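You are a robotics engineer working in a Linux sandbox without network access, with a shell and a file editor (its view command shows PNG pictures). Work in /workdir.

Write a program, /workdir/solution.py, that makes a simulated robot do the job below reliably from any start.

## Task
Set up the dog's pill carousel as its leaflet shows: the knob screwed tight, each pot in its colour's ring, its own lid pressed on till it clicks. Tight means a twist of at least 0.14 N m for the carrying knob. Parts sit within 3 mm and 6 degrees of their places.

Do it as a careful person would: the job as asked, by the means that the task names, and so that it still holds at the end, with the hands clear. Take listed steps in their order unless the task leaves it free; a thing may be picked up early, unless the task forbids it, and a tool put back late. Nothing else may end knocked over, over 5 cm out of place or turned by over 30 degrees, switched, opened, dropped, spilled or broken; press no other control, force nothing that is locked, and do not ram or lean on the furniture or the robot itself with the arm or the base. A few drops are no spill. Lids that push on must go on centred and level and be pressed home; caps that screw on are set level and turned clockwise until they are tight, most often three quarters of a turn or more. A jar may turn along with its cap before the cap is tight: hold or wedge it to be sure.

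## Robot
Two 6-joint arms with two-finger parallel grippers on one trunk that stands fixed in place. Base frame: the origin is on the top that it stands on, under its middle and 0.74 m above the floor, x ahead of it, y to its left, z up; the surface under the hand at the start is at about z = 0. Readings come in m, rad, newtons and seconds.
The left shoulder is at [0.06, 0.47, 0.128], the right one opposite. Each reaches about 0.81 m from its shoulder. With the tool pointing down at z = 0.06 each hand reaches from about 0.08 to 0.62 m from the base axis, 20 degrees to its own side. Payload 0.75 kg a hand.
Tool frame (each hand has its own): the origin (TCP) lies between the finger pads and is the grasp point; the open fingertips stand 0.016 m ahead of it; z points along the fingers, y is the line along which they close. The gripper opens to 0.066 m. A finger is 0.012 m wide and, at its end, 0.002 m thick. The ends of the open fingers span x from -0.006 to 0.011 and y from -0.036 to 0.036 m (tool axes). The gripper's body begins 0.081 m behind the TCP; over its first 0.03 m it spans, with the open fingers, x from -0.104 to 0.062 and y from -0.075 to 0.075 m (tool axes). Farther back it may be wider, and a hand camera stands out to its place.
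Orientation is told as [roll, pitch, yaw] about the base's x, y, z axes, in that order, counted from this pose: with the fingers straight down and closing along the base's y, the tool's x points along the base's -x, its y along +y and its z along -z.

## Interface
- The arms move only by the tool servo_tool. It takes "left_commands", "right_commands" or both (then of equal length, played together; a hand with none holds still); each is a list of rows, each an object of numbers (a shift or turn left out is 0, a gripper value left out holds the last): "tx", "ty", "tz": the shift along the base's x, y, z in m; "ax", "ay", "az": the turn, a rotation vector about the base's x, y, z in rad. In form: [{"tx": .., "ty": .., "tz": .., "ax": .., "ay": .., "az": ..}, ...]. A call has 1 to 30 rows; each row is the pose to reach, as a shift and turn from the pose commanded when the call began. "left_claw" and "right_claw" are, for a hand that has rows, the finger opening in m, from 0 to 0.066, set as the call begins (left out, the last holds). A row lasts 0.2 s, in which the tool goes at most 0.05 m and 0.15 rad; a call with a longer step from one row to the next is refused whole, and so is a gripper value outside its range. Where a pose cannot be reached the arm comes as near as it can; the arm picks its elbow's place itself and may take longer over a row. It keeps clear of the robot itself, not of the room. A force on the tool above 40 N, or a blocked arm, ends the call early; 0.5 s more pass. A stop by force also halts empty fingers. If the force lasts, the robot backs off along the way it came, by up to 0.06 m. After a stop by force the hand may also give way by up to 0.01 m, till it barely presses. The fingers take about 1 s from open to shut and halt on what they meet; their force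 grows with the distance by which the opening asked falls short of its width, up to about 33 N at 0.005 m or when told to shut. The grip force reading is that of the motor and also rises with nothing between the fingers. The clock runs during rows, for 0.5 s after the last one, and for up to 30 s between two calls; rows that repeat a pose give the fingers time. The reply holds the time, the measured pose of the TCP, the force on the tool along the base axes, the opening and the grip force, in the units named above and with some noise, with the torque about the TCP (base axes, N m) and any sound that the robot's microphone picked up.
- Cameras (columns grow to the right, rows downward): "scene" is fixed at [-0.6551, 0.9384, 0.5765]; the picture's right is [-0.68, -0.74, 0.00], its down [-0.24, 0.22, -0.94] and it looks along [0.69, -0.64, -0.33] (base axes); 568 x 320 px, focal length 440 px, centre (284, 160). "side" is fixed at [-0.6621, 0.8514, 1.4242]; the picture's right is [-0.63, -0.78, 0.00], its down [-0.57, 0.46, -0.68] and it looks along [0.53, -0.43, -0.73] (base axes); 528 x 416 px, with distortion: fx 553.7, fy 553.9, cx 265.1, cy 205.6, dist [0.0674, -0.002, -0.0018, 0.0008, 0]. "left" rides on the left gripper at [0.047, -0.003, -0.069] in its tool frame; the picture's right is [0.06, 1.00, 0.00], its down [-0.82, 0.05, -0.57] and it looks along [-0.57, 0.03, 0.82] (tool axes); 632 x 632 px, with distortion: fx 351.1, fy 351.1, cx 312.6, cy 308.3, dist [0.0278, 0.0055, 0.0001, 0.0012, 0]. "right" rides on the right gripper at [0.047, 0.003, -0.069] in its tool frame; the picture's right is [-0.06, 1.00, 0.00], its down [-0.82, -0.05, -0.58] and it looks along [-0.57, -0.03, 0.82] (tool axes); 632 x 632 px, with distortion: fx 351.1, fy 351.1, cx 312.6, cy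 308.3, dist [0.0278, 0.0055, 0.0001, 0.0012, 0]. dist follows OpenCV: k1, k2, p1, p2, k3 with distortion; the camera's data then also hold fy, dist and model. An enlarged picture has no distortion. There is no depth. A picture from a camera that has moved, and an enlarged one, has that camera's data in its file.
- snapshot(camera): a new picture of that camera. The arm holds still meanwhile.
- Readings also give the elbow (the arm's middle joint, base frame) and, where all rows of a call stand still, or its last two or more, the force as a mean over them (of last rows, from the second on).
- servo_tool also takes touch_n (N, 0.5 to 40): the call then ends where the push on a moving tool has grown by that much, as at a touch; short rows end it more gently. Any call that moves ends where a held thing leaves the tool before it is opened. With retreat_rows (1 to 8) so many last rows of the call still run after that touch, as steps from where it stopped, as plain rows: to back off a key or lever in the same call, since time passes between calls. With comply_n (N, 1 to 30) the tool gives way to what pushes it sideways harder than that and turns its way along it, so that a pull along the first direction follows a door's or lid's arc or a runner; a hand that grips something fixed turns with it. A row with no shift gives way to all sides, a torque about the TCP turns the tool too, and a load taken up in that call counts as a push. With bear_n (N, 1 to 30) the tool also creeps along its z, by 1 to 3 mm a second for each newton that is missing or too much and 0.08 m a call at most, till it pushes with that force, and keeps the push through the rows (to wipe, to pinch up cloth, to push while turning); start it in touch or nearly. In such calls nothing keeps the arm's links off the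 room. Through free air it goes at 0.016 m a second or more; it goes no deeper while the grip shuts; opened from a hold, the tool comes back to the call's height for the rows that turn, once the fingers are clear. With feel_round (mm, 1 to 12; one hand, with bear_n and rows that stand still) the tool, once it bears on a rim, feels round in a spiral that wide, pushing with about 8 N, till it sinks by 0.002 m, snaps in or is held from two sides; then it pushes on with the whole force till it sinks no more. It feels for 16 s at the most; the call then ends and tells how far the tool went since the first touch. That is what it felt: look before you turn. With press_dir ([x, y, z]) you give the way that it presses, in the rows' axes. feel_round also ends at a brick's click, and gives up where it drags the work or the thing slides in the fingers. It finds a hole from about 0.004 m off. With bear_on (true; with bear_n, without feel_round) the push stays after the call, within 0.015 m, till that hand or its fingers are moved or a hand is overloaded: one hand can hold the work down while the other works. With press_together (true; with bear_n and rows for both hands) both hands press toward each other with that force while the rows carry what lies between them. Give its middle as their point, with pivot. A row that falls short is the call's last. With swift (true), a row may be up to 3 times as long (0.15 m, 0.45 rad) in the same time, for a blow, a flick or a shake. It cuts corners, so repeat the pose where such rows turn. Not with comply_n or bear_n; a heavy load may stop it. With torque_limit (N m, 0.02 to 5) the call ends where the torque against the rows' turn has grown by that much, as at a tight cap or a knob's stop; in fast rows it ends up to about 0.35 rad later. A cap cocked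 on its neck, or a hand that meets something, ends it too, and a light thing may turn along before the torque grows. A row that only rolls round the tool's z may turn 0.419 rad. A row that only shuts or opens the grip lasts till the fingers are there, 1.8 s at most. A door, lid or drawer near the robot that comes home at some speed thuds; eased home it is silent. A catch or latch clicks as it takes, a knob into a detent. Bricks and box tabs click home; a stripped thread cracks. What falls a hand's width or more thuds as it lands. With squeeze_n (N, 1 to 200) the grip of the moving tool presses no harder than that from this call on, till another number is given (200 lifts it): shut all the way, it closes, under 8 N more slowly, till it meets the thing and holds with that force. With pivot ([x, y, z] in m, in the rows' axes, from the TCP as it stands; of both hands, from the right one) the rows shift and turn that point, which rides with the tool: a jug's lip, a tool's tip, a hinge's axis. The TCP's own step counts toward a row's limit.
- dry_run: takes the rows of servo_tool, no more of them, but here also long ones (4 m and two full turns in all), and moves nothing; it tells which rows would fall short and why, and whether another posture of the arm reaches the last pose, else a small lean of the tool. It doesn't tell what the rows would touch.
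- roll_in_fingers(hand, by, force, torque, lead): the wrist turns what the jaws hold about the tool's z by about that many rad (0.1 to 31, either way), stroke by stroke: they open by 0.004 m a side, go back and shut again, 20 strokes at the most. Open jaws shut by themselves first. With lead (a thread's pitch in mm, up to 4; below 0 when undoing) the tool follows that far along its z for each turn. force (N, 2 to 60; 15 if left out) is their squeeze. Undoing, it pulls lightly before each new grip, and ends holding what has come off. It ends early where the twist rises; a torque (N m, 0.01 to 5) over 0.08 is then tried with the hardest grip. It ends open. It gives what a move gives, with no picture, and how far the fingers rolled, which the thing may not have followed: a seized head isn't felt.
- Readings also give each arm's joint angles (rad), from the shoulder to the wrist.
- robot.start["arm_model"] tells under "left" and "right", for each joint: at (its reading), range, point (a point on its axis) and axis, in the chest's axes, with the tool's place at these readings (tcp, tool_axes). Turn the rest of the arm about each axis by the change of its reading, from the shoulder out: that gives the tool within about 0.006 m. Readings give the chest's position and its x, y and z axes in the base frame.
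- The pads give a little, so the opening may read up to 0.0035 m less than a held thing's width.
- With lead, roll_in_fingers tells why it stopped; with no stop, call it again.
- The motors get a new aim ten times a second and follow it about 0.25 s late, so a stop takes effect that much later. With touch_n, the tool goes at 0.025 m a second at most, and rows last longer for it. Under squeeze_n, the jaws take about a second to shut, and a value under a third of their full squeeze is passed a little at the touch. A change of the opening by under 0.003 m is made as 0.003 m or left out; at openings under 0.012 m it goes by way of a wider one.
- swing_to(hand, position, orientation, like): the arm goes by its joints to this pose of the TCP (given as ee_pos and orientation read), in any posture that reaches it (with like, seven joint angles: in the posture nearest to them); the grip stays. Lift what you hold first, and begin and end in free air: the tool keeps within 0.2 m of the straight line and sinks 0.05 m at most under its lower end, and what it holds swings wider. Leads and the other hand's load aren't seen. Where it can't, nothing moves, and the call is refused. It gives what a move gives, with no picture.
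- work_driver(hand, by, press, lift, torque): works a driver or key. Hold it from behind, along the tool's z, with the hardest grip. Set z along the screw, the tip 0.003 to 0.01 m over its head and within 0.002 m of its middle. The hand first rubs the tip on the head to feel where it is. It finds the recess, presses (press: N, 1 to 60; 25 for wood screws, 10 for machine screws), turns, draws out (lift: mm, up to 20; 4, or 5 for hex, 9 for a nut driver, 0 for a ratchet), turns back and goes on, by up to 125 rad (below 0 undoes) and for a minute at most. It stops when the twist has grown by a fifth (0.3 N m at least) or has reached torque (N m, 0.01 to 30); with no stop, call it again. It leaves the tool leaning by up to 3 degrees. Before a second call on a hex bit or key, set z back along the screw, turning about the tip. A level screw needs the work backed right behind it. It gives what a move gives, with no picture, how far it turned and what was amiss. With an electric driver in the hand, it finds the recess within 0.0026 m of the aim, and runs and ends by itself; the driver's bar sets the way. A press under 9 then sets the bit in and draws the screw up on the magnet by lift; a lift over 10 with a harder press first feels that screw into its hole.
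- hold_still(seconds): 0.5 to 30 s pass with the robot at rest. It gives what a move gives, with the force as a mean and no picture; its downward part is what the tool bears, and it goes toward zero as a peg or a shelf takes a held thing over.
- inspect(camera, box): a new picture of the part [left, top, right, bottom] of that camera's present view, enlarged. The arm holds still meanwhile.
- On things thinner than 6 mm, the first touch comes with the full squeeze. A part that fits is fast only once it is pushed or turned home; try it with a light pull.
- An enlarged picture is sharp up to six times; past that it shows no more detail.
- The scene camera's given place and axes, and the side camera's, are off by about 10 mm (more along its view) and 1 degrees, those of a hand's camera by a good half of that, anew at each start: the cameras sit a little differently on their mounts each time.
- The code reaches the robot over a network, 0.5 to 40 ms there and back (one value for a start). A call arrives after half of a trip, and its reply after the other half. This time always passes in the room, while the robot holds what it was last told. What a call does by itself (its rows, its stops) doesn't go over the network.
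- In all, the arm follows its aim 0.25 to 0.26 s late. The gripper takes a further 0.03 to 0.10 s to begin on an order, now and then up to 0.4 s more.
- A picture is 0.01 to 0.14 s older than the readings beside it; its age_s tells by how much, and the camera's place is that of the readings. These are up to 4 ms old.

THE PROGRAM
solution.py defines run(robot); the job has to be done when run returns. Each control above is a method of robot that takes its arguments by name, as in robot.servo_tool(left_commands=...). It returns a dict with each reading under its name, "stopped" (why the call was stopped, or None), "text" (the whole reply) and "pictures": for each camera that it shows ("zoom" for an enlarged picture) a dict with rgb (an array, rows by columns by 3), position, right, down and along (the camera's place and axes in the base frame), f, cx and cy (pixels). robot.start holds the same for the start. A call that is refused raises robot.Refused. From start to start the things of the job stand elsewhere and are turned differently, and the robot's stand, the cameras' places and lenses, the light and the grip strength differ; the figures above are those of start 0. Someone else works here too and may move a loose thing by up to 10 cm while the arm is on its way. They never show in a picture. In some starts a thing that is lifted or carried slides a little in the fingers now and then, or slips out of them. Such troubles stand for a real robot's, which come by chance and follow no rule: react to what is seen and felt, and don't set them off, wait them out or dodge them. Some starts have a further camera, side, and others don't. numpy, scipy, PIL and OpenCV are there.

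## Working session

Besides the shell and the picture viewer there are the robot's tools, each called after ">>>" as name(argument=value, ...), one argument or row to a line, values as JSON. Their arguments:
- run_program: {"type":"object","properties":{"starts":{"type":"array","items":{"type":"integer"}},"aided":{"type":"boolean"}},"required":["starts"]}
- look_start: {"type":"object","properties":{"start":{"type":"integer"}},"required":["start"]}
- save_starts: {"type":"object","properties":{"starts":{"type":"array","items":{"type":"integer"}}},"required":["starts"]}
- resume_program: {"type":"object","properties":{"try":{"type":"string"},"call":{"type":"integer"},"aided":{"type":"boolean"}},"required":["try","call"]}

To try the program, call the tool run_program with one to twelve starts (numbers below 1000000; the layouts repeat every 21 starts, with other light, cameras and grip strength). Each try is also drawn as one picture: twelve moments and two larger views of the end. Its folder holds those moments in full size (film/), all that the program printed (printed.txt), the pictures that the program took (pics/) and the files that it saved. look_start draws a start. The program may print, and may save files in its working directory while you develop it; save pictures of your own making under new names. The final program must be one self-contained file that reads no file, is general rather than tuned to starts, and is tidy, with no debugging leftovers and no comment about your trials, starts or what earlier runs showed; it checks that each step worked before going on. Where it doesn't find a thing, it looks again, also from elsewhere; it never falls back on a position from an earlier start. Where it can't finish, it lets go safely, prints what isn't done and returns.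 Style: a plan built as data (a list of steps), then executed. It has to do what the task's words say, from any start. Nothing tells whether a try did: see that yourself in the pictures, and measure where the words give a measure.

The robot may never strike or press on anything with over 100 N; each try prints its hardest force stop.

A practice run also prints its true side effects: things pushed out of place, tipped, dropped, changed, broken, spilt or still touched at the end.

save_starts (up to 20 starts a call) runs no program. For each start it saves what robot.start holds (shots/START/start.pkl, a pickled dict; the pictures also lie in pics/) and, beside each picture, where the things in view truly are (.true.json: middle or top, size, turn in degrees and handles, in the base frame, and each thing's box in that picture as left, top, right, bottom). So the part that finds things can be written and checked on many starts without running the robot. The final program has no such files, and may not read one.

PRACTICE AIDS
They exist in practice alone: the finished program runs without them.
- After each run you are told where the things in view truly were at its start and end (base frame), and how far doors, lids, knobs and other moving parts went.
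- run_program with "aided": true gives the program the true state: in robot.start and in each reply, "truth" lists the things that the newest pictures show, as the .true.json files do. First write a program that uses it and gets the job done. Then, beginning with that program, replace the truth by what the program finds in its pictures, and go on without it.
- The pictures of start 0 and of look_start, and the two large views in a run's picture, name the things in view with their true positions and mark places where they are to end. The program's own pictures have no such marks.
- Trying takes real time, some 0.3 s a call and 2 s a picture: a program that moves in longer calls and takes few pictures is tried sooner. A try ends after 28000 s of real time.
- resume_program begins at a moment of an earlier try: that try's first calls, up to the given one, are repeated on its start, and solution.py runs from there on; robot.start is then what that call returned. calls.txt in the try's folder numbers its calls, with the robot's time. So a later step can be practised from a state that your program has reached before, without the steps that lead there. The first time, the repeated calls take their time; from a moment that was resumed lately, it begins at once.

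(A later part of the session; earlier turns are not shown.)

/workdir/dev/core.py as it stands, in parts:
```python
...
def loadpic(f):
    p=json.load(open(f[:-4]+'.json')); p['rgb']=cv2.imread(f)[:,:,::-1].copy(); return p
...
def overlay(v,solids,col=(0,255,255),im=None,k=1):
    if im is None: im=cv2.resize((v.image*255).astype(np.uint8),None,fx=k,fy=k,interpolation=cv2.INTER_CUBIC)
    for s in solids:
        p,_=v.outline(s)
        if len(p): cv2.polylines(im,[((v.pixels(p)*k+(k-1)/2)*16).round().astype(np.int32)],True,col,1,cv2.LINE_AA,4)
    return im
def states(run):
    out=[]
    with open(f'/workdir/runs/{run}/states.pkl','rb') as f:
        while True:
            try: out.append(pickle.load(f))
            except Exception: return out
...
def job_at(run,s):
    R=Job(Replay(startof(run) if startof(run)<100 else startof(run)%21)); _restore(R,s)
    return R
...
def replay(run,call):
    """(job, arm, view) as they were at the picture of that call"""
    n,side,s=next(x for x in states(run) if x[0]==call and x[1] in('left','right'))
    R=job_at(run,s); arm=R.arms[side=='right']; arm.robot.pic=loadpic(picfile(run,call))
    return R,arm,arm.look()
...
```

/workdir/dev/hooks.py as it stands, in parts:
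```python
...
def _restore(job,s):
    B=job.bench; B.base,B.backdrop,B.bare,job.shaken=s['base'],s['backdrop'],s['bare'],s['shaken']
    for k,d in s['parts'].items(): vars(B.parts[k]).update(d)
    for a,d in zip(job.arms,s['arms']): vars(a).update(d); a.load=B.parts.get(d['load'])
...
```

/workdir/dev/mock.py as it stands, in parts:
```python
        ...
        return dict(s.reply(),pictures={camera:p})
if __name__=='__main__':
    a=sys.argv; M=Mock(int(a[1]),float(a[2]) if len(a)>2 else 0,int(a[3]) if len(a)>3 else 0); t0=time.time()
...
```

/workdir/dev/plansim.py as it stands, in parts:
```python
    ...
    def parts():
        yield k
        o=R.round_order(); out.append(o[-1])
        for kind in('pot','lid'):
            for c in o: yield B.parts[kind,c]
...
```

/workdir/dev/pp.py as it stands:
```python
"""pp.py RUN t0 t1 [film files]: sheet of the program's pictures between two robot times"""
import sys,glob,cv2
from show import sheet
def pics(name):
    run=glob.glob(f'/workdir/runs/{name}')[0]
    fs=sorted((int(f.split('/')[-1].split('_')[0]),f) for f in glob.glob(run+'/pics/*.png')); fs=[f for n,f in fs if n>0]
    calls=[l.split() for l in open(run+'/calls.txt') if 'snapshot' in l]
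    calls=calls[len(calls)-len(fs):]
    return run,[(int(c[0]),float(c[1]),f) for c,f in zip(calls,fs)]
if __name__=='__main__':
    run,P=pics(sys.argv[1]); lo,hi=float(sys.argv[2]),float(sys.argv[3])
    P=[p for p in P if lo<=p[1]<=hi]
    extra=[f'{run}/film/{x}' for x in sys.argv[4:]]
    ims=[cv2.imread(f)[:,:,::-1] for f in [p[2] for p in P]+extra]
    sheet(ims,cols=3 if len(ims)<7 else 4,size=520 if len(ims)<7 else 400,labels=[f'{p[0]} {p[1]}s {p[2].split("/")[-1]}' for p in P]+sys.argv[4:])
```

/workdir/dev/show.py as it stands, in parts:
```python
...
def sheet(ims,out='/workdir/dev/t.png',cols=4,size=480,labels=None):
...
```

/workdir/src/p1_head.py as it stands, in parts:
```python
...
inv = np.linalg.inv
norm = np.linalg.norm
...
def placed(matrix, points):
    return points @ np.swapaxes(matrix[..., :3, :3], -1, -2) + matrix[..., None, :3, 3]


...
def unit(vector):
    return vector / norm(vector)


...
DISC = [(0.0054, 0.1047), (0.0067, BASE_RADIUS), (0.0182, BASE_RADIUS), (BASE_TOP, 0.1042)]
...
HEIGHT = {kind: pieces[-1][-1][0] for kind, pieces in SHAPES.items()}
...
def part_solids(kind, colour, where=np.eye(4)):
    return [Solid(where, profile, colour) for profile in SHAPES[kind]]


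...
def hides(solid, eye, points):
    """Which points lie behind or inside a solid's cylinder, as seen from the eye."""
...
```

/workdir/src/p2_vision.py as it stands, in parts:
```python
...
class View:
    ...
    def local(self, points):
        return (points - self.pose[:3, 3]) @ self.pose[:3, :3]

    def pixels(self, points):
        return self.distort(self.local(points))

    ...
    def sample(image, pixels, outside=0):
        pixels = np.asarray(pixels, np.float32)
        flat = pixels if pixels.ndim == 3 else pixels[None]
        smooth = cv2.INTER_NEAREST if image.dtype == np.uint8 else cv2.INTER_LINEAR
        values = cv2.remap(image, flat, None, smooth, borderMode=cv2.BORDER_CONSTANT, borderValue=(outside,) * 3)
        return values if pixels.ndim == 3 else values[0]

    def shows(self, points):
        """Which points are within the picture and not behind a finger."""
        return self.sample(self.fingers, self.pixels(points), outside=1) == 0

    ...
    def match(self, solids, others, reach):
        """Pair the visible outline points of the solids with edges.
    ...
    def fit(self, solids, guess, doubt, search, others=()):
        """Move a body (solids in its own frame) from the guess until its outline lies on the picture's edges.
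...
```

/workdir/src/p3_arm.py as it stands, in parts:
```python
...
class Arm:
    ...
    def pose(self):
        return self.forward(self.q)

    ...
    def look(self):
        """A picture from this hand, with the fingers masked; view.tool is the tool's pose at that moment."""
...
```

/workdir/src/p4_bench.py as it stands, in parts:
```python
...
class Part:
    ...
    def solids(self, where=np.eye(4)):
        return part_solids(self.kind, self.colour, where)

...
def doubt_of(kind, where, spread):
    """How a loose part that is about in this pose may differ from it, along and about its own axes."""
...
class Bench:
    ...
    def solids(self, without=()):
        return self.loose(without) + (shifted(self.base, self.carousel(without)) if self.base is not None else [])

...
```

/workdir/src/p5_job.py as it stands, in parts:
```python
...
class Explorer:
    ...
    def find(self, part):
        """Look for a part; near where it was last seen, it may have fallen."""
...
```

```bash
cd /workdir/dev; cat show.py; grep -n -A22 "TROUBLE press the blue lid on the right arm" ../runs/035_start1/out.txt | cut -c1-220; grep -n -A12 "#722  found the orange" ../runs/035_start10/out.txt | cut -c1-200; grep -n -A12 "#712  found the orange" ../runs/035_start15/out.txt | cut -c1-200;  grep -n -A12 "#835  found the yellow" ../runs/035_start16/out.txt | cut -c1-200
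```

```text
import numpy as np,cv2,pickle,sys
def sheet(ims,out='/workdir/dev/t.png',cols=4,size=480,labels=None):
    t=[]
    for i,im in enumerate(ims):
        k=size/max(im.shape[:2]); im=cv2.resize(np.ascontiguousarray(im),None,fx=k,fy=k,interpolation=cv2.INTER_AREA)
        if im.ndim==2: im=np.dstack([im]*3)
        im=cv2.copyMakeBorder(im[:,:,::-1],0,size-im.shape[0],0,size-im.shape[1],0)
        cv2.putText(im,str(labels[i] if labels else i),(4,16),0,.5,(255,255,0),1,cv2.LINE_AA); t.append(im)
    cols=min(cols,len(t))
    while len(t)%cols: t.append(t[0]*0)
    cv2.imwrite(out,np.vstack([np.hstack(t[i:i+cols]) for i in range(0,len(t),cols)]))
393:TROUBLE press the blue lid on the right arm was stopped: stopped in row 9 (right hand): the held thing left the tool; the commanded pose is now the measured one 903.8 
394-STEP press the blue lid on 490
395-  anchor False None [ 3.5 -7.2  8.1  0.1  2.1  3.5]
396-  anchor False None [-0.4  1.8 -2.   0.6  7.4  1.3]
397-  #496  found base [ 0.238 -0.144 -0.   ] 0.6
398-  #498  found the blue lid [ 0.475 -0.382  0.006] [ 0. -0.  1.] 0.83
399-  ideal right 0.54
400-the blue lid direct right 0.54 lean 0.0 at [ 0.475 -0.382  0.006] to [ 0.295 -0.159  0.064] q [[0.21, 0.6, 1.54, -0.0, 1.0, 0.21], [0.92, 0.43, 1.64, 0.0, 1.07, -2.42]] t 915.4
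401-  #500  refit 0.98 111 [ 0.4  0.1  1.9 -0.4 -0.7 -0. ]
402-    settle [ 1.4 -0.2 -0.1] 1.4
403-  #503  refit 0.94 143 [ 0.2 -0.   0.2  0.2 -0.7 -0. ]
404-    settle [ 0.5  0.7 -0.3] 1.0
405-    settle [-0.7 -0.4  1.3] 1.1
406-    settle [ 0.2 -1.2 -0.8] 1.4
407-    settle [0.2 0.1 0.1] 0.3
408-  at grip [-0.2  0.1 -0.1 -2.7 -3.7  0.8] 0.066
409-  #509  refit 0.99 96 [ 0.  -1.1 -0.1 -0.1 -0.2  0. ]
410-  #511  held 0.98 0.98 96 [ 0.1 -0.  -0.1  1.7 -4.   0. ] 0.0409
411-  #514  held 0.88 0.88 66 [-0.   0.  -0.  -1.4 -0.6 -0. ] 0.0409
412-  base 0.53 612 [-0.2  0.   0.2  0.1 -0.   0.2]
413-    settle [-0.1 -0.   0.8] 0.4
414-  over [-0.1 -0.  21.8]
415-  #516  held 0.91 0.91 58 [-0.2  0.   0.3 -0.7 16.2 -0. ] 0.0409
572:  #720  #722  found the orange lid [ 0.316 -0.242  0.006] [-0.  0.  1.] 0.99
573-  ideal right 1.49
574-the orange lid direct right 1.53 lean 0.0 at [ 0.316 -0.242  0.006] to [ 0.242 -0.113  0.064] q [[0.72, 0.38, 1.89, -0.0, 0.87, 1.07], [1.1, 0.46, 1.59, 0.0, 1.09, -0.74]] t 1270.4
575-  #725  refit 0.99 137 [-1.2  0.1  0.7 -0.3  0.1  0. ]
576-    settle [0.3 0.1 2.2] 1.2
577-  #728  refit 1.0 182 [ 0.6  0.7  0.2  0.5 -0.8  0. ]
578-    settle [ 0.7 -0.1 -1.2] 0.9
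579-  at grip [-0.7  0.2  1.2  3.5 -1.3 10.8] 0.066
580-  #731  refit 1.0 131 [-0.   0.7  0.2  0.5 -0.2  0. ]
581-  #733  held 0.97 0.98 131 [-0.   0.  -0.   1.9 -3.2  0. ] 0.0413
582-  #735  held 0.98 0.98 91 [-0.   0.  -0.   0.9 -5.5  0. ] 0.0413
583-  base 0.69 610 [-0.2 -0.6 -0.6 -1.7  1.9  2.7]
584-    settle [1.6 1.2 2. ] 2.4
590:  #712  found the orange lid [ 0.36  -0.179  0.007] [ 0. -0.  1.] 0.89
591-  ideal right 1.5
592-the orange lid direct right 1.59 lean 0.08 at [ 0.36  -0.179  0.006] to [ 0.377 -0.09   0.064] q [[0.74, 0.56, 1.61, 0.08, 0.93, -1.05], [0.86, 0.7, 1.2, 0.04, 1.17, -0.55]] t 1249.6
593-  #714  refit 1.0 129 [ 1.  -0.8  2.3  0.5 -0.3 -0. ]
594-    settle [-1.4 -1.6 -0.2] 2.1
595-  #717  refit 1.0 157 [ 0.2 -0.2  0.4  0.8 -1.   0. ]
596-    settle [ 0.  -0.4  0.6] 0.5
597-  at grip [ 0.4  0.1 -0.6  1.6  1.   2.8] 0.066
598-  #720  refit 0.99 112 [-1.5 -0.2 -0.1 -0.  -0.7 -0. ]
599-  #722  held 0.98 0.98 112 [ 0.   0.  -0.1  1.8 -6.7 -0. ] 0.0406
600-  #724  held 0.93 0.93 76 [ 0.  -0.   0.  -0.9 -6.4  0. ] 0.0406
601-  base 0.8 602 [ 0.  -0.4  0.2  7.9  0.8  0.7]
602-    settle [-0.3  0.  -0.9] 0.5
686:  #831  #833  #835  found the yellow lid [ 0.178 -0.032  0.006] [ 0. -0.  1.] 0.94
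687-  ideal left 1.19
688-the yellow lid direct left 1.19 lean 0.24 at [ 0.178 -0.032  0.006] to [ 0.377 -0.007  0.065] q [[-1.33, 0.73, 1.33, -0.02, 0.84, 0.07], [-0.92, 0.95, 0.78, -0.21, 1.28, 1.01]] t 1433.0
689-  #838  refit 0.98 124 [-0.1 -5.7  1.5 -0.6  0.4 -0. ]
690-    settle [ 2.1 -1.4  0.9] 2.7
691-  #841  refit 0.99 159 [-0.5  0.2 -0.1 -0.6 -0.1 -0. ]
692-    settle [-0.  -0.2 -0.3] 0.3
693-  at grip [-0.1 -0.   0.4  0.  -2.  -1.6] 0.066
694-  #844  refit 0.97 112 [-0.8 -0.3 -0.2  0.9 -0.1  0. ]
695-  #846  held 0.99 1.0 112 [ 0.  -0.  -0.   0.5 -1.3  0. ] 0.0401
696-  #848  held 0.96 0.96 81 [-0.   0.1  0.   2.5 -7.5 -0. ] 0.0401
697-  base 0.72 565 [-2.6  0.7 -0.1 -0.6 -0.4 12.9]
698-    settle [-0.5 -0.7 -3.2] 1.8
```

```bash
cd /workdir/dev; cat > zoomp.py <<'E'
"""zoomp.py RUN:call:kind:colour ... : crops round where the part is believed to be (state at the next dump)"""
import sys,core
from core import *
from show import sheet
core.log=lambda *a:None
def crop(run,c,kind,col,half=.04,draw=False):
    S=states(run); i=next(i for i,s in enumerate(S) if s[0]==c and s[1] in('left','right'))
    R,arm,v=replay(run,c); T=S[i+1][2]['parts'][kind,col]['pose']
    if arm.load is R.bench.parts[kind,col]: T=v.tool@arm.in_hand
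    if T is None: T=R.bench.parts[kind,col].pose
    m=T[:3,3]+T[:3,2]*HEIGHT[kind]/2; x,y=v.pixels(m[None])[0].astype(int)+300; h=int(half*v.focal[0]/v.local(m)[2])
    im=arm.robot.pic['rgb'].copy()
    if draw: overlay(v,part_solids(kind,col,T),im=im)
    im=cv2.copyMakeBorder(im,300,300,300,300,0)
    return cv2.resize(im[y-h:y+h,x-h:x+h],(300,300),interpolation=cv2.INTER_CUBIC)
if __name__=='__main__':
    ims=[]
    for a in sys.argv[1:]:
        run,c,kind,col=a.split(':'); run=run if '_' in run else '035_start'+run
        ims.append(crop(run,int(c),kind,col))
    sheet(ims,cols=4 if len(ims)<17 else 6,size=300 if len(ims)<17 else 240,labels=sys.argv[1:])
E
python zoomp.py 1:{498,500,503,509}:lid:blue 10:{722,725,728,731}:lid:orange 15:{712,714,717,720}:lid:orange 16:{835,838,841,844}:lid:yellow
```

```text
(no output)
```

View /workdir/dev/t.png

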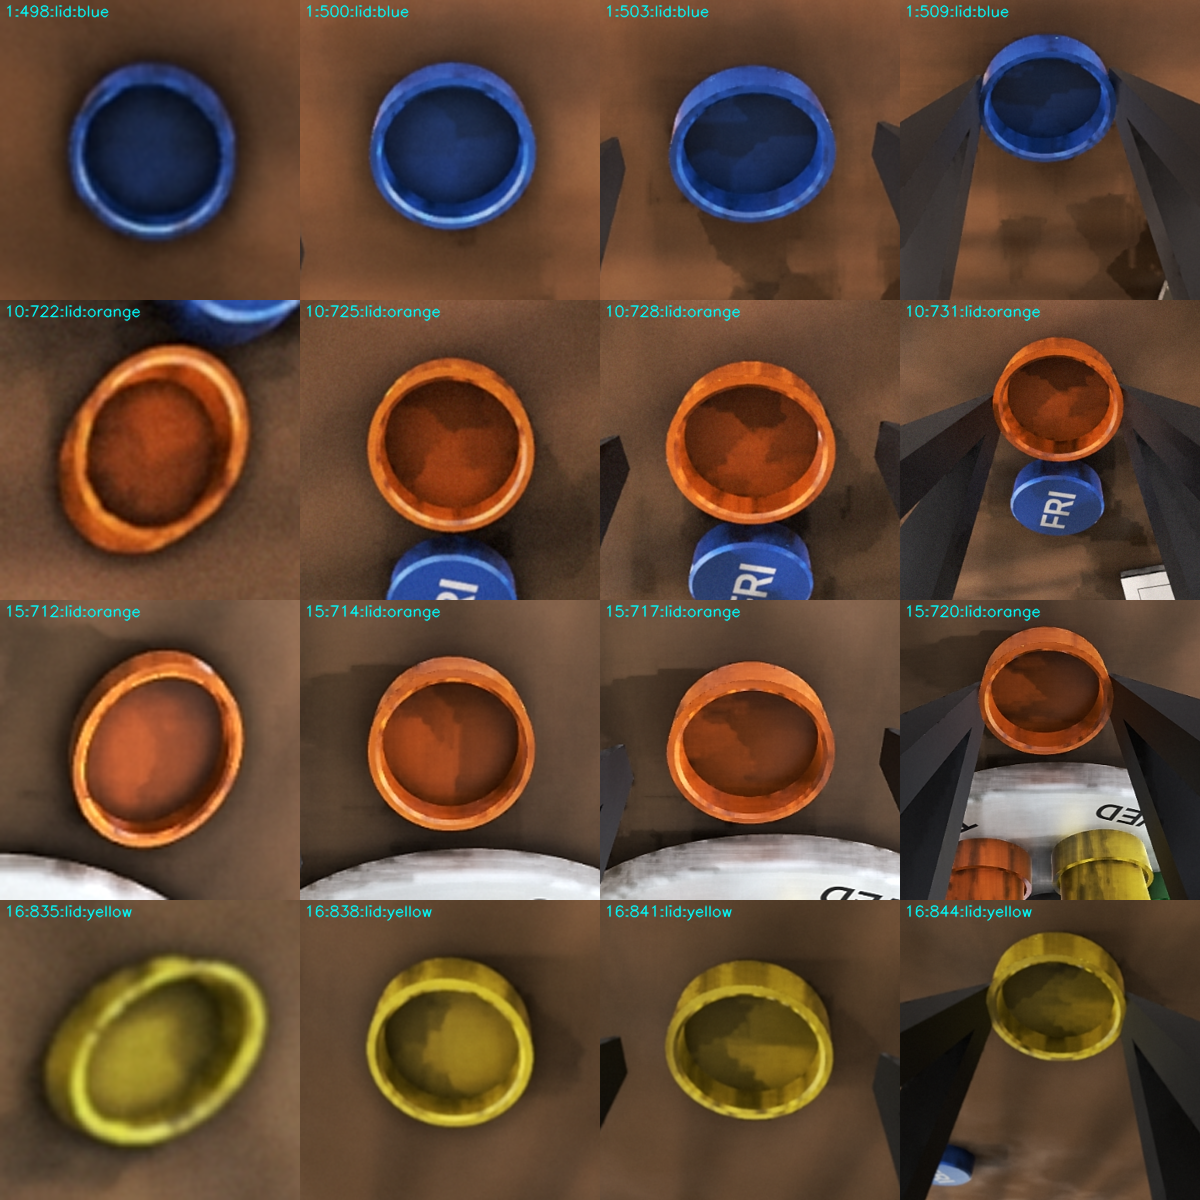

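```bash
cd /workdir/dev; grep -n -A48 "something is in the way of the purple lid" ../runs/035_start2/out.txt | cut -c1-240
```

```text
509:TROUBLE press the purple lid on something is in the way of the purple lid 1139.7 
510-STEP press the purple lid on 639
511-  anchor False None [ 0.9  2.6 -1.1 -0.1  1.5 -1. ]
512-  anchor False None [ 1.1  4.5 -0.4  0.3 -2.7 -5. ]
513-  #645  found base [ 0.318 -0.16  -0.   ] 0.58
514-  ideal right 1.36
515-the purple lid relay right 2.61 lean 2.17 at [ 0.308 -0.116  0.063] to [ 0.094 -0.177  0.028] q [[0.98, 0.57, 1.37, -0.07, 1.3, 2.65], [1.81, 0.4, 1.99, -0.6, 1.12, -0.77]] t 1145.9
516-  #649  refit 0.55 154 [   3.6   -0.4   -0.8   11.6 -523.1   -0.1]
517-    settle [0.5 0.4 0.8] 0.9
518-  #653  refit 0.44 145 [  -3.6    0.1    0.2 -117.6  -85.5    0. ]
519-    settle [1.5 0.4 2.3] 2.0
520-    settle [0.7 0.6 0.6] 0.9
521-  at grip [ 0.1  0.7 -0.8  2.9 -1.3 -3.7] 0.058
522-  #657  refit 0.39 123 [  1.8  -0.4  -1.5 -15.7  15.5   0. ]
523-  #659  held 0.25 0.36 122 [-0.2  0.3 -0.7  5.1 36.8 -0. ] 0.0401
524-  #663  held 0.06 0.92 141 [   3.9   -0.5    6.7   75.2 -305.    -0. ] 0.0399
525-  SLID
526-    settle [ 2.2 -3.  -0.4] 3.7
527-    settle [ 1.1 -0.4  0.2] 1.1
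528-  down [ 3.7  0.5 -1.4 -3.5  5.9 -3.3] [5.7, -14.5, 20.1]
529-  before [  89.5 -175.6   21.8]
530-  let go [  89.5 -175.5   21.9] [-0.1  0.  -0.1  1.8 -0.2  2. ] 0.066
531-  lifted [-2.1 -0.5  1.2 -7.1  8.8  6.1]
532-  ideal right 1.36
533-the purple lid relay right 0.1 lean 1.57 at [ 0.11  -0.181  0.021] to [0.133 0.031 0.031] q [[1.38, 0.22, 2.06, 0.0, 0.86, -1.55], [1.43, 0.83, 1.1, -0.0, 1.22, 1.56]] t 1201.5
534-  #671  refit 0.0 120 [0. 0. 0. 0. 0. 0.]
535-TROUBLE press the purple lid on the purple lid has moved 1205.3 
536-STEP press the purple lid on 671
537-  anchor False None [-1.7  2.5 -7.8  0.1  2.4 -1.6]
538-  anchor False None [-0.7  4.1  1.8 -3.3  2.1  0.7]
539-  #676  found base [ 0.318 -0.159  0.   ] 0.66
540-  ideal right 1.36
541-the purple lid direct right 1.36 lean 0.24 at [ 0.133 -0.192  0.006] to [ 0.33  -0.219  0.065] q [[1.3, 0.11, 2.27, 0.05, 0.52, -0.14], [0.65, 0.28, 1.86, 0.25, 0.86, -1.04]] t 1210.5
542-  #678  refit 0.86 161 [ 0.4 -0.4  2.5  1.  -0.   0. ]
543-    settle [1.2 0.5 2. ] 1.8
544-  #681  refit 0.87 198 [ 0.   0.2 -0.3 -1.3  1.3 -0. ]
545-    settle [-0.2 -0.5 -0.7] 0.7
546-  at grip [ 0.7  0.1  0.6 -0.6  0.1 -4.9] 0.066
547-  #684  refit 0.79 146 [-0.  -0.  -0.2 -0.9  1.4  0. ]
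548-  #686  held 0.92 0.93 146 [-0.1  0.   0.1 -1.   8.5 -0. ] 0.0413
549-  #688  held 0.92 0.93 106 [-0.1 -0.1  0.2 -5.   8.4 -0. ] 0.0413
550-  base 0.72 619 [-0.2 -0.1  0.1  5.8 -5.3  2.1]
551-    settle [ 0.1  1.7 -0.1] 1.7
552-  over [ 0.1  1.7 20.9]
553-  #690  held 0.96 0.95 93 [-0.  -0.1  0.2 -4.7  6.5 -0. ] 0.0413
554-  base 0.62 646 [ 0.2  0.  -0.1  0.7  0.8  1.3]
555-    settle [-1.2 -1.1 -0.2] 1.6
556-    settle [ 0.1 -0.2 -0.8] 0.5
557-  over [ 0.1 -0.2 11.2]
```

```bash
cd /workdir/dev; grep -n -A50 -m1 "STEP press the pink lid on" ../runs/035_start11/out.txt | cut -c1-200
```

```text
474:STEP press the pink lid on 596
475-  ideal right 0.56
476-the pink lid direct right 0.56 lean 0.0 at [ 0.178 -0.282  0.006] to [ 0.16  -0.09   0.064] q [[1.01, 0.05, 2.32, -0.0, 0.77, -0.04], [1.31, 0.43, 1.63, 0.01, 1.08, 1.52]] t 1122.1
477-  #598  refit 0.87 129 [1.1 0.7 0.6 0.5 0.7 0. ]
478-    settle [ 0.5 -0.5  0.9] 0.9
479-  #601  refit 0.89 170 [-0.   0.1 -0.   0.8  1.7  0. ]
480-    settle [ 0.2 -0.9 -1. ] 1.0
481-    settle [0.2 0.1 0.3] 0.3
482-  at grip [-0.2 -0.1 -0.3 -0.3 -1.3  3. ] 0.066
483-  #605  refit 0.93 121 [-0.2  0.1  0.2  0.6  1.   0. ]
484-  #607  held 0.98 0.98 121 [-0.  -0.   0.1  3.9 12.8  0. ] 0.0408
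485-  #609  held 0.82 0.81 84 [ 0.  -0.2  0.2 -1.9 -3.9 -0. ] 0.0408
486-  base 0.78 601 [-0.4  0.3  0.   1.5 -1.6 -1.1]
487-    settle [-0.5  0.1  0.9] 0.7
488-  over [-0.5  0.1 21.9]
489-  #611  held 0.91 0.91 75 [ 0.  -0.1  0.2 -2.7 -3.   0. ] 0.0408
490-  base 0.73 680 [-0.1 -0.2  0.1 -0.6 -0.8  0.1]
491-    settle [0.9 0.1 0.9] 1.1
492-    settle [0.  0.5 0.3] 0.5
493-  over [ 0.   0.5 12.3]
494-  enter [0.1 0.4 2.6] [0.0, 0.8, 2.2]
495-  rest [-0.3 -0.7  0.5] [0.1, 1.7, 8.6]
496-  before [158.1 -89.9  63.9]
497-  let go [158.2 -89.8  63.9] [-0.  -0.1  0.1  1.  -0.   0. ] 0.05
498-  lifted [-0.3 -1.2  2.5  8.8 -0.5 -2.8]
499-  #620  base 0.71 761 [ 0.3 -0.   0.1 -0.5  0.1 -0.1]
500-  seat the pink lid 0.97 87 [-0.9 -0.3  0.9 14.  14.4  0. ] True
501-  #622  base 0.64 773 [-0.1 -0.1 -0.2 -0.1 -0.2  1.4]
502-    settle [1.7 1.9 2.4] 3.0
503-    settle [0.1 0.9 0.8] 1.1
504-  press 8 [ 0.1 -0.  -0.8] [0.4, 1.4, 7.8] [-0.04, 0.06, -0.02]
505-  press 14 [ 0.  -0.1 -0.7] [0.8, -0.1, 10.9] [0.06, 0.09, 0.01]
506-  press 20 [-0.1 -0.1 -0.7] [1.5, 4.2, 18.9] [0.01, 0.2, -0.02]
507-  press 25 [-0.1 -0.2 -0.7] [1.2, 1.6, 22.0] [-0.1, 0.23, -0.01]
508-  press 29 [-0.2 -0.2 -0.7] [2.1, 1.7, 29.4] [-0.15, 0.27, -0.04]
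509-  press 33 [-0.2 -0.3 -0.8] [-0.5, -0.7, 32.5] [-0.1, 0.23, -0.08]
510-  press 36 [-0.2 -0.3 -0.8] [1.7, 4.1, 34.8] [-0.04, 0.14, 0.03]
511-  #637  base 0.71 786 [0.1 0.1 0.  0.2 0.3 0.8]
512-  seat the pink lid 0.95 80 [-1.1 -0.4  0.9 15.4  5.3 -0. ] True
513-TROUBLE press the pink lid on the pink lid is not home 1176.0 
514-STEP press the pink lid on 637
515-  anchor False None [ 1.6 -1.3 -4.5 -3.1  5.   1.5]
516-  anchor False None [ 0.  -0.6 -0.5 -1.2 -1.5  1.4]
517-  #642  found base [ 0.217 -0.079  0.   ] 0.68
518-  #644  base 0.69 816 [-0.4  0.1 -0.1  7.3  0.1 -1.5]
519-  seat the pink lid 0.99 80 [-1.  -0.3  0.9 19.6  8.7 -0. ] True
520-  #646  base 0.71 802 [ 0.  -0.1  0.1 -0.5  0.6 -0.4]
521-    settle [ 1.4 -0.5  0.9] 1.5
522-    settle [1.2 0.6 0.8] 1.4
523-  press 8 [-0.6 -0.1 -0.6] [1.5, 2.0, 9.9] [0.05, 0.16, -0.03]
524-  press 14 [-0.6 -0.1 -0.6] [0.6, -1.4, 15.3] [-0.08, 0.13, 0.0]
```

```bash
cd /workdir/dev; grep -n -A50 -m1 ">>> drop the pink pot" ../runs/035_start11/out.txt | cut -c1-220 | grep -vE "settle"
```

```text
188:>>> drop the pink pot [ 0.239 -0.034  0.135] [ 0.01 -0.04  1.  ]
189-  !! left 629.2 thud None [-1.27  1.01  0.31 -0.02  1.85 -1.08]
190-  #289  held 0.0 0.0 31 [-0.  0.  0.  0. -0.  0.] 0.0
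191-TROUBLE seat the pink pot the pink pot has slipped 632.6 
192-STEP seat the pink pot 289
193-  anchor False None [-0.   0.7  3.1 -0.2 -4.7  0. ]
194-  anchor False None [-1.7 -5.3 -3.4  0.1 -1.3 -1.6]
195-  #297  found base [ 0.217 -0.08   0.   ] 0.69
196-  #299  found the pink pot [ 0.22  -0.02   0.047] [ 0.91 -0.22 -0.34] 0.92
197-  ideal right 0.81
198-the pink pot relay right 4.67 lean 1.1 at [ 0.22  -0.02   0.047] to [ 0.411 -0.098  0.035] q [[0.91, 0.97, 1.0, 0.71, 1.61, 1.02], [0.48, 0.8, 1.56, 1.42, 1.04, -2.25]] t 650.4
199-  #302  refit 0.5 127 [  -4.6   -9.     3.1 -472.9  228.9   -1.8]
200-TROUBLE seat the pink pot something is in the way of the pink pot 659.2 
201-STEP seat the pink pot 302
202-  anchor False None [ 1.7 -3.4  5.6  1.8 -6.2 -0.1]
203-  anchor False None [-0.3  2.6 -3.2 -1.   0.2  0.1]
204-  #308  found base [ 0.216 -0.079  0.   ] 0.69
205-  ideal right 0.81
206-the pink pot relay right 3.03 lean 2.17 at [ 0.221 -0.018  0.046] to [ 0.437 -0.558  0.025] q [[1.44, 0.91, 0.96, -0.45, 1.55, -0.91], [-0.51, 0.62, 1.63, 0.6, 1.2, 0.9]] t 665.7
207-  #312  refit 0.85 123 [ -1.2  -0.4  -0.7 -13.9  94.3   0. ]
211-  #317  refit 0.75 183 [-0.6  0.  -0.2  1.3 11.8  0. ]
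213-  at grip [-0.2 -0.2 -0.4  0.1 -9.4 -1.6] 0.046
214-  #320  refit 0.77 124 [ 0.2  0.4 -0.3 13.4 11.1  0. ]
215-  #322  held 0.78 0.84 149 [-0.3 -0.   0.1 -2.   8.4 -0. ] 0.0348
216-  #325  held 0.59 0.67 149 [-0.6 -0.2  0.4  1.9 -4.2 -0. ] 0.0348
219-  down [ 1.  -0.4 -0.7 -0.4  5.3  0.2] [-4.7, 0.0, 8.4]
220-  before [ 436.9 -557.6   25. ]
221-  let go [ 437.  -557.6   25.2] [ 0.1 -0.   0.2  1.  -0.  -1.7] 0.066
222-  lifted [-0.  -0.9  3.1  7.6  8.5  5.7]
223-  ideal right 0.81
224-the pink pot relay right 0.23 lean 1.0 at [ 0.439 -0.538  0.018] to [ 0.469 -0.427  0.035] q [[0.14, 0.59, 1.67, -0.6, 1.15, -0.95], [-0.31, 0.69, 1.7, 1.07, 1.25, -2.35]] t 711.3
225-  #334  refit 0.59 126 [ 1.1 -1.3  0.1 -0.1 -0.4  0. ]
227-  #337  refit 0.65 187 [-0.3  0.3  0.2 -1.7 -0.1  0. ]
229-  at grip [-0.3 -0.4 -0.6  1.  -3.4  1.5] 0.066
230-  #340  refit 0.67 147 [-0.2  0.   0.2  0.9  0.4 -0. ]
231-  #342  held 0.65 0.68 147 [-0.1 -0.1  0.  -4.5  3.  -0. ] 0.0348
232-  #344  held 0.44 0.75 147 [ -1.   -0.3  -0.7  -3.2 -42.    0. ] 0.0348
233-  SLID
235-  down [ 0.3 -0.6 -0.2 -0.1  0.2  0.5] [0.1, -1.2, 3.9]
236-  before [ 469.  -429.9   36.1]
237-  let go [ 469.1 -429.6   36.3] [ 0.2  0.2  0.  -1.2  2.   0.5] 0.066
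238-  lifted [ 1.3  0.9  1.5 -4.1 -4.1  3. ]
```

```bash
cd /workdir/dev; grep -A32 "let go \[ 469.1" ../runs/035_start11/out.txt | grep "#" | cut -c1-120; python zoomp.py 11:{299,302,312,317,320,325,334,337,340,344}:pot:pink 2:{649,653,657,663,671,678}:lid:purple
```

```text
  #351  refit 0.88 121 [ 2.4 -2.   0.   0.8 -1.3 -0. ]
  #354  refit 0.94 171 [ 0.2  0.7 -0.3  1.3 -1.  -0. ]
  #357  refit 0.79 111 [ 1.1  0.5  0.2  0.3 -1.   0. ]
  #359  held 0.93 0.94 111 [-0.  -0.1  0.1  1.4 -3.1  0. ] 0.0348
  #361  held 0.83 0.8 69 [  0.1  -0.   -0.    1.4 -16.4   0. ] 0.0348
  #363  held 0.96 0.94 52 [-0.3  0.1 -0.2  0.1  3.9  0. ] 0.0348
  #375  base 0.81 760 [ 0.1 -0.   0.2  0.3  0.2 -0.6]
  #378  refit 0.77 111 [ 0.4 -0.6 -0.4 -1.9 -0.5 -0. ]
```

View /workdir/dev/t.png

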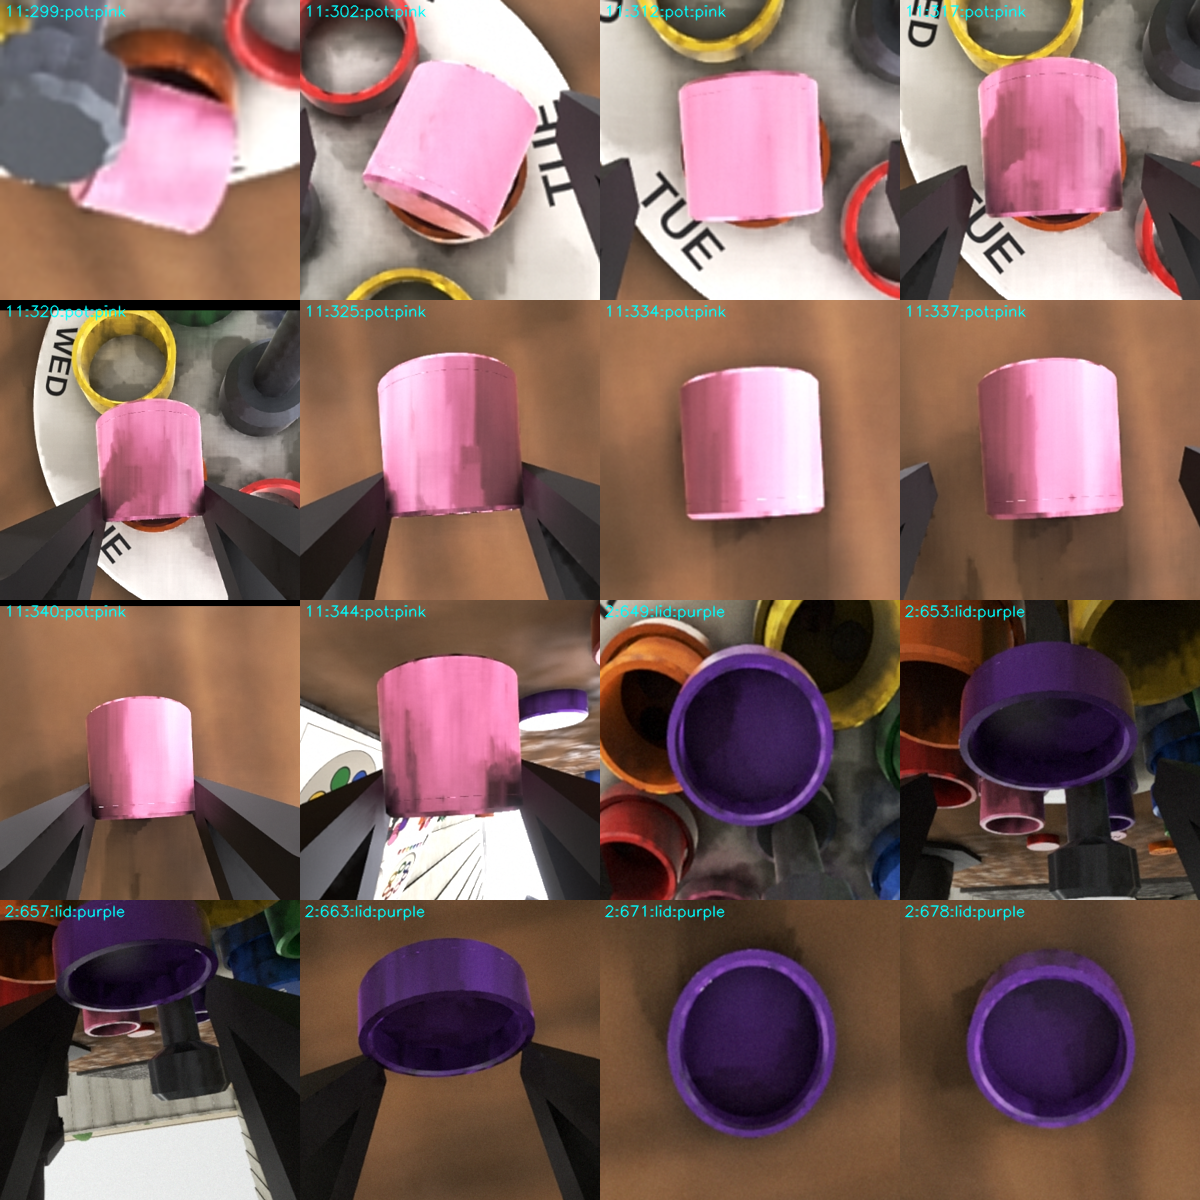

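```bash
cd /workdir/dev; cat > ends.py <<'E'
"""collect rectified end faces of loose pots and lids from the runs' pictures"""
import sys,core
from core import *
import pp
from multiprocessing import Pool
core.log=lambda *a:None
G=np.stack(np.meshgrid(*[np.linspace(-.024,.024,49)]*2),-1)
def one(run):
    S=states(run); files={n:f for n,t,f in pp.pics(run)[1]}; out=[]
    R=job_at(run,S[0][2])
    for i,(n,side,s) in enumerate(S[:-1]):
        if side not in('left','right') or n not in files or not all(a['calibrated'] for a in s['arms']): continue
        _restore(R,s); arm=R.arms[side=='right']; arm.robot.pic=loadpic(files[n]); v=arm.look()
        for key,p in R.bench.parts.items():
            T=S[i+1][2]['parts'][key]['pose']
            if p is arm.load: T=p.pose
            if p.kind=='knob' or T is None or any(a.load is p for a in R.arms if a is not arm): continue
            if p.kind=='pot' and R.bench.parts['lid',p.colour].seated: continue
            l=v.local(T[:3,3]); d=norm(l)
            if l[2]<.03 or d>.6 or not v.shows(T[None,:3,3]).all(): continue
            if d>.2 and (n+hash(p.colour))%3: continue
            f=v.fit(p.solids(),T,doubt_of(p.kind,T,.004),.006,R.bench.solids([p]))
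            if f.support<.55 or f.count<25: continue
            W=f.pose; facing=unit(v.pose[:3,3]-W[:3,3])@W[:3,2]
            pts=placed(W,np.c_[G.reshape(-1,2),np.full(49*49,HEIGHT[p.kind]*(facing>0))])
            rgb=v.sample(v.image,v.pixels(pts).reshape(49,49,2)); vis=v.shows(pts)
            for o in R.bench.solids([p]):
                if o.profile!=DISC: vis&=~hides(o,v.pose[:3,3],pts)
            out.append(dict(run=run,n=n,kind=p.kind,colour=p.colour,d=d,facing=facing,pose=W,seated=p.seated,held=p is arm.load,rgb=(rgb*255).astype(np.uint8),vis=vis.reshape(49,49),eye=placed(inv(W),v.pose[None,:3,3])[0]))
    return out
if __name__=='__main__':
    runs=sorted(os.path.basename(r) for pat in sys.argv[1:] for r in glob.glob(f'/workdir/runs/{pat}'))
    with Pool(2) as P: res=sum(P.map(one,runs,1),[])
    pickle.dump(res,open('ends.pkl','wb')); print(len(res))
E
time OMP_NUM_THREADS=1 timeout 570 python ends.py '035_*' '034_*'
```

```text
multiprocessing.pool.RemoteTraceback: 
"""
Traceback (most recent call last):
  File "/workdir/dev/ends.py", line 13, in one
    _restore(R,s); arm=R.arms[side=='right']; arm.robot.pic=loadpic(files[n]); v=arm.look()
    ^^^^^^^^
NameError: name '_restore' is not defined
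"""

The above exception was the direct cause of the following exception:

Traceback (most recent call last):
  File "/workdir/dev/ends.py", line 33, in <module>
    with Pool(2) as P: res=sum(P.map(one,runs,1),[])
                               ~~~~~^^^^^^^^^^^^
NameError: name '_restore' is not defined

real	0m1.417s
user	0m1.779s
sys	0m0.313s
```

```bash
cd /workdir/dev; sed -i 's/        _restore(R,s)/        core._restore(R,s)/' ends.py; time OMP_NUM_THREADS=1 timeout 570 python ends.py '035_*' '034_*'
```

```text
8314
real	5m4.741s
user	9m30.578s
sys	0m6.966s
```

```bash
cd /workdir/dev; cat > ends2.py <<'E'
import pickle,numpy as np,cv2
E=pickle.load(open('ends.pkl','rb'))
COL=("red","orange","yellow","green","blue","purple","pink")
def grid(rows,k=2,out='t.png'):
    n=max(map(len,rows)); im=np.vstack([np.hstack([np.where(e['vis'][...,None],e['rgb'],e['rgb']//2+64) for e in r]+[np.zeros((49,49,3),np.uint8)]*(n-len(r))) for r in rows])
    cv2.imwrite(out,cv2.resize(im,None,fx=k,fy=k,interpolation=cv2.INTER_LINEAR)[:,:,::-1])
if __name__=='__main__':
    g=np.random.default_rng(0); rows=[]
    for kind in('lid','pot'):
        for c in COL:
            L=[e for e in E if e['kind']==kind and e['colour']==c and e['run'][:3]=='034' and e['facing']>.3]
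            L=sorted([L[i] for i in g.choice(len(L),20,False)],key=lambda e:e['d']); rows.append(L)
    grid(rows,1.5)
E
python ends2.py
```

```text
(no output)
```

View /workdir/dev/t.png

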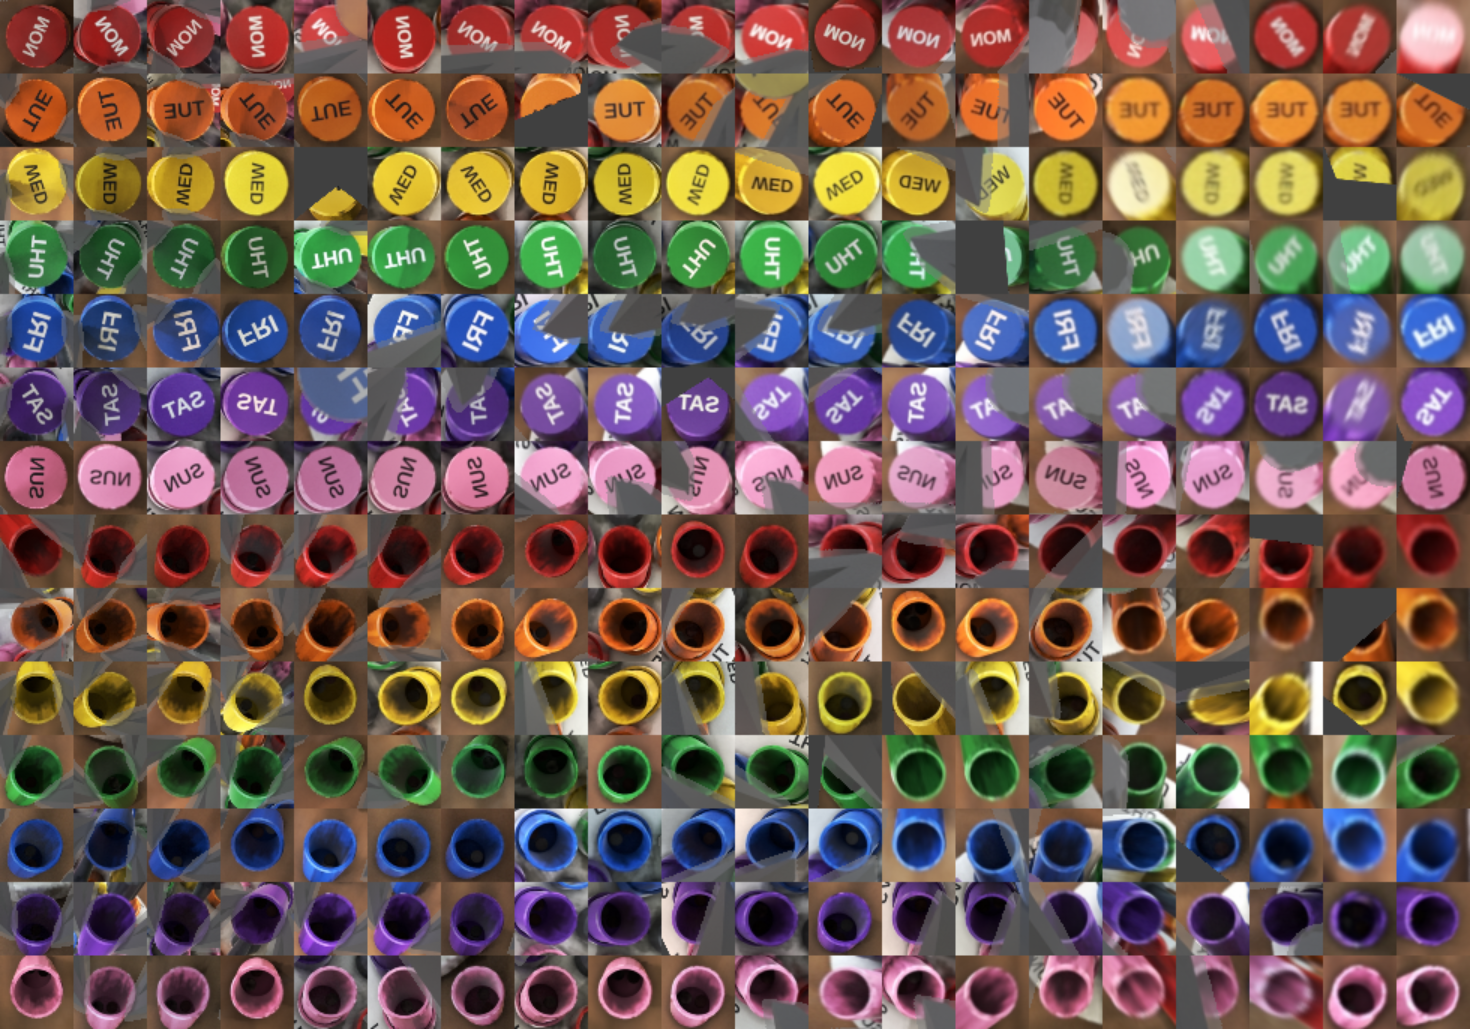

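```bash
cd /workdir/runs; for d in 02[5-9]_* 03[0-5]_*; do [ -f $d/out.txt ] && python - "$d" <<'E'
import sys,re
L=open(sys.argv[1]+'/out.txt').read().split('\n')
for i,l in enumerate(L):
    if l.startswith('TROUBLE') and ('slipped' in l or 'left the tool' in l):
        j=max(k for k in range(i) if re.match(r'the .*(direct|relay)',L[k]))
        if any('>>>' in x for x in L[j:i]): continue
        f=next((x for x in L[i:i+14] if 'found the' in x),'')
        print(sys.argv[1],re.sub(r' q \[\[.*','',L[j]),'|',l[l.index(':') if ':' in l else 8:][:50],'|',f[f.find('found'):][:90])
E
done 2>/dev/null
```

```text
029_start31 the knob direct right 0.0 lean 0.0 at [ 0.381 -0.422  0.039] to [ 0.217 -0.06   0.097] | : stopped in row 4 (right hand): the held thing le | found the knob [ 0.38  -0.423  0.039] [-0. -0.  1.] 0.66
030_start55 the knob relay right 1.22 lean 2.17 at [ 0.22  -0.444  0.016] to [ 0.347 -0.608  0.025] | : stopped in row 4 (right hand): the held thing le | found the knob [ 0.213 -0.448  0.017] [-0.37 -0.93 -0.04] 0.8
034_start115 the knob relay right 0.4 lean 0.9 at [ 0.437 -0.352  0.016] to [ 0.388 -0.419  0.073] | : stopped in row 6 (right hand): the held thing le | 
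034_start122 the yellow lid direct right 0.47 lean 0.0 at [ 0.005 -0.247  0.006] to [ 0.244 -0.143  0.063] | : stopped in row 6 (right hand): the held thing le | found the yellow lid [ 0.007 -0.243  0.006] [ 0. -0.  1.] 0.94
034_start124 the knob relay right 2.45 lean 1.4 at [ 0.44  -0.419  0.016] to [ 0.446 -0.368  0.069] | : stopped in row 1 (right hand): the held thing le | found the knob [ 0.44  -0.416  0.016] [-0.26  0.97 -0.04] 0.74
034_start124 the knob relay right 0.12 lean 1.0 at [ 0.38  -0.479  0.016] to [ 0.435 -0.546  0.072] | : stopped in row 10 (right hand): the held thing l | found the knob [ 0.507 -0.447  0.017] [ 0.27 -0.96 -0.04] 0.91
035_start1 the blue lid direct right 0.51 lean 0.0 at [ 0.49  -0.401  0.006] to [ 0.296 -0.157  0.064] | : stopped in row 9 (right hand): the held thing le | found the blue lid [ 0.475 -0.382  0.006] [ 0. -0.  1.] 0.83
035_start15 the yellow pot relay left 0.0 lean 0.0 at [0.23  0.144 0.017] to [0.11  0.088 0.032] | : stopped in row 1 (left hand): the held thing lef | found the yellow pot [0.104 0.093 0.017] [-0.  0.  1.] 0.97
```

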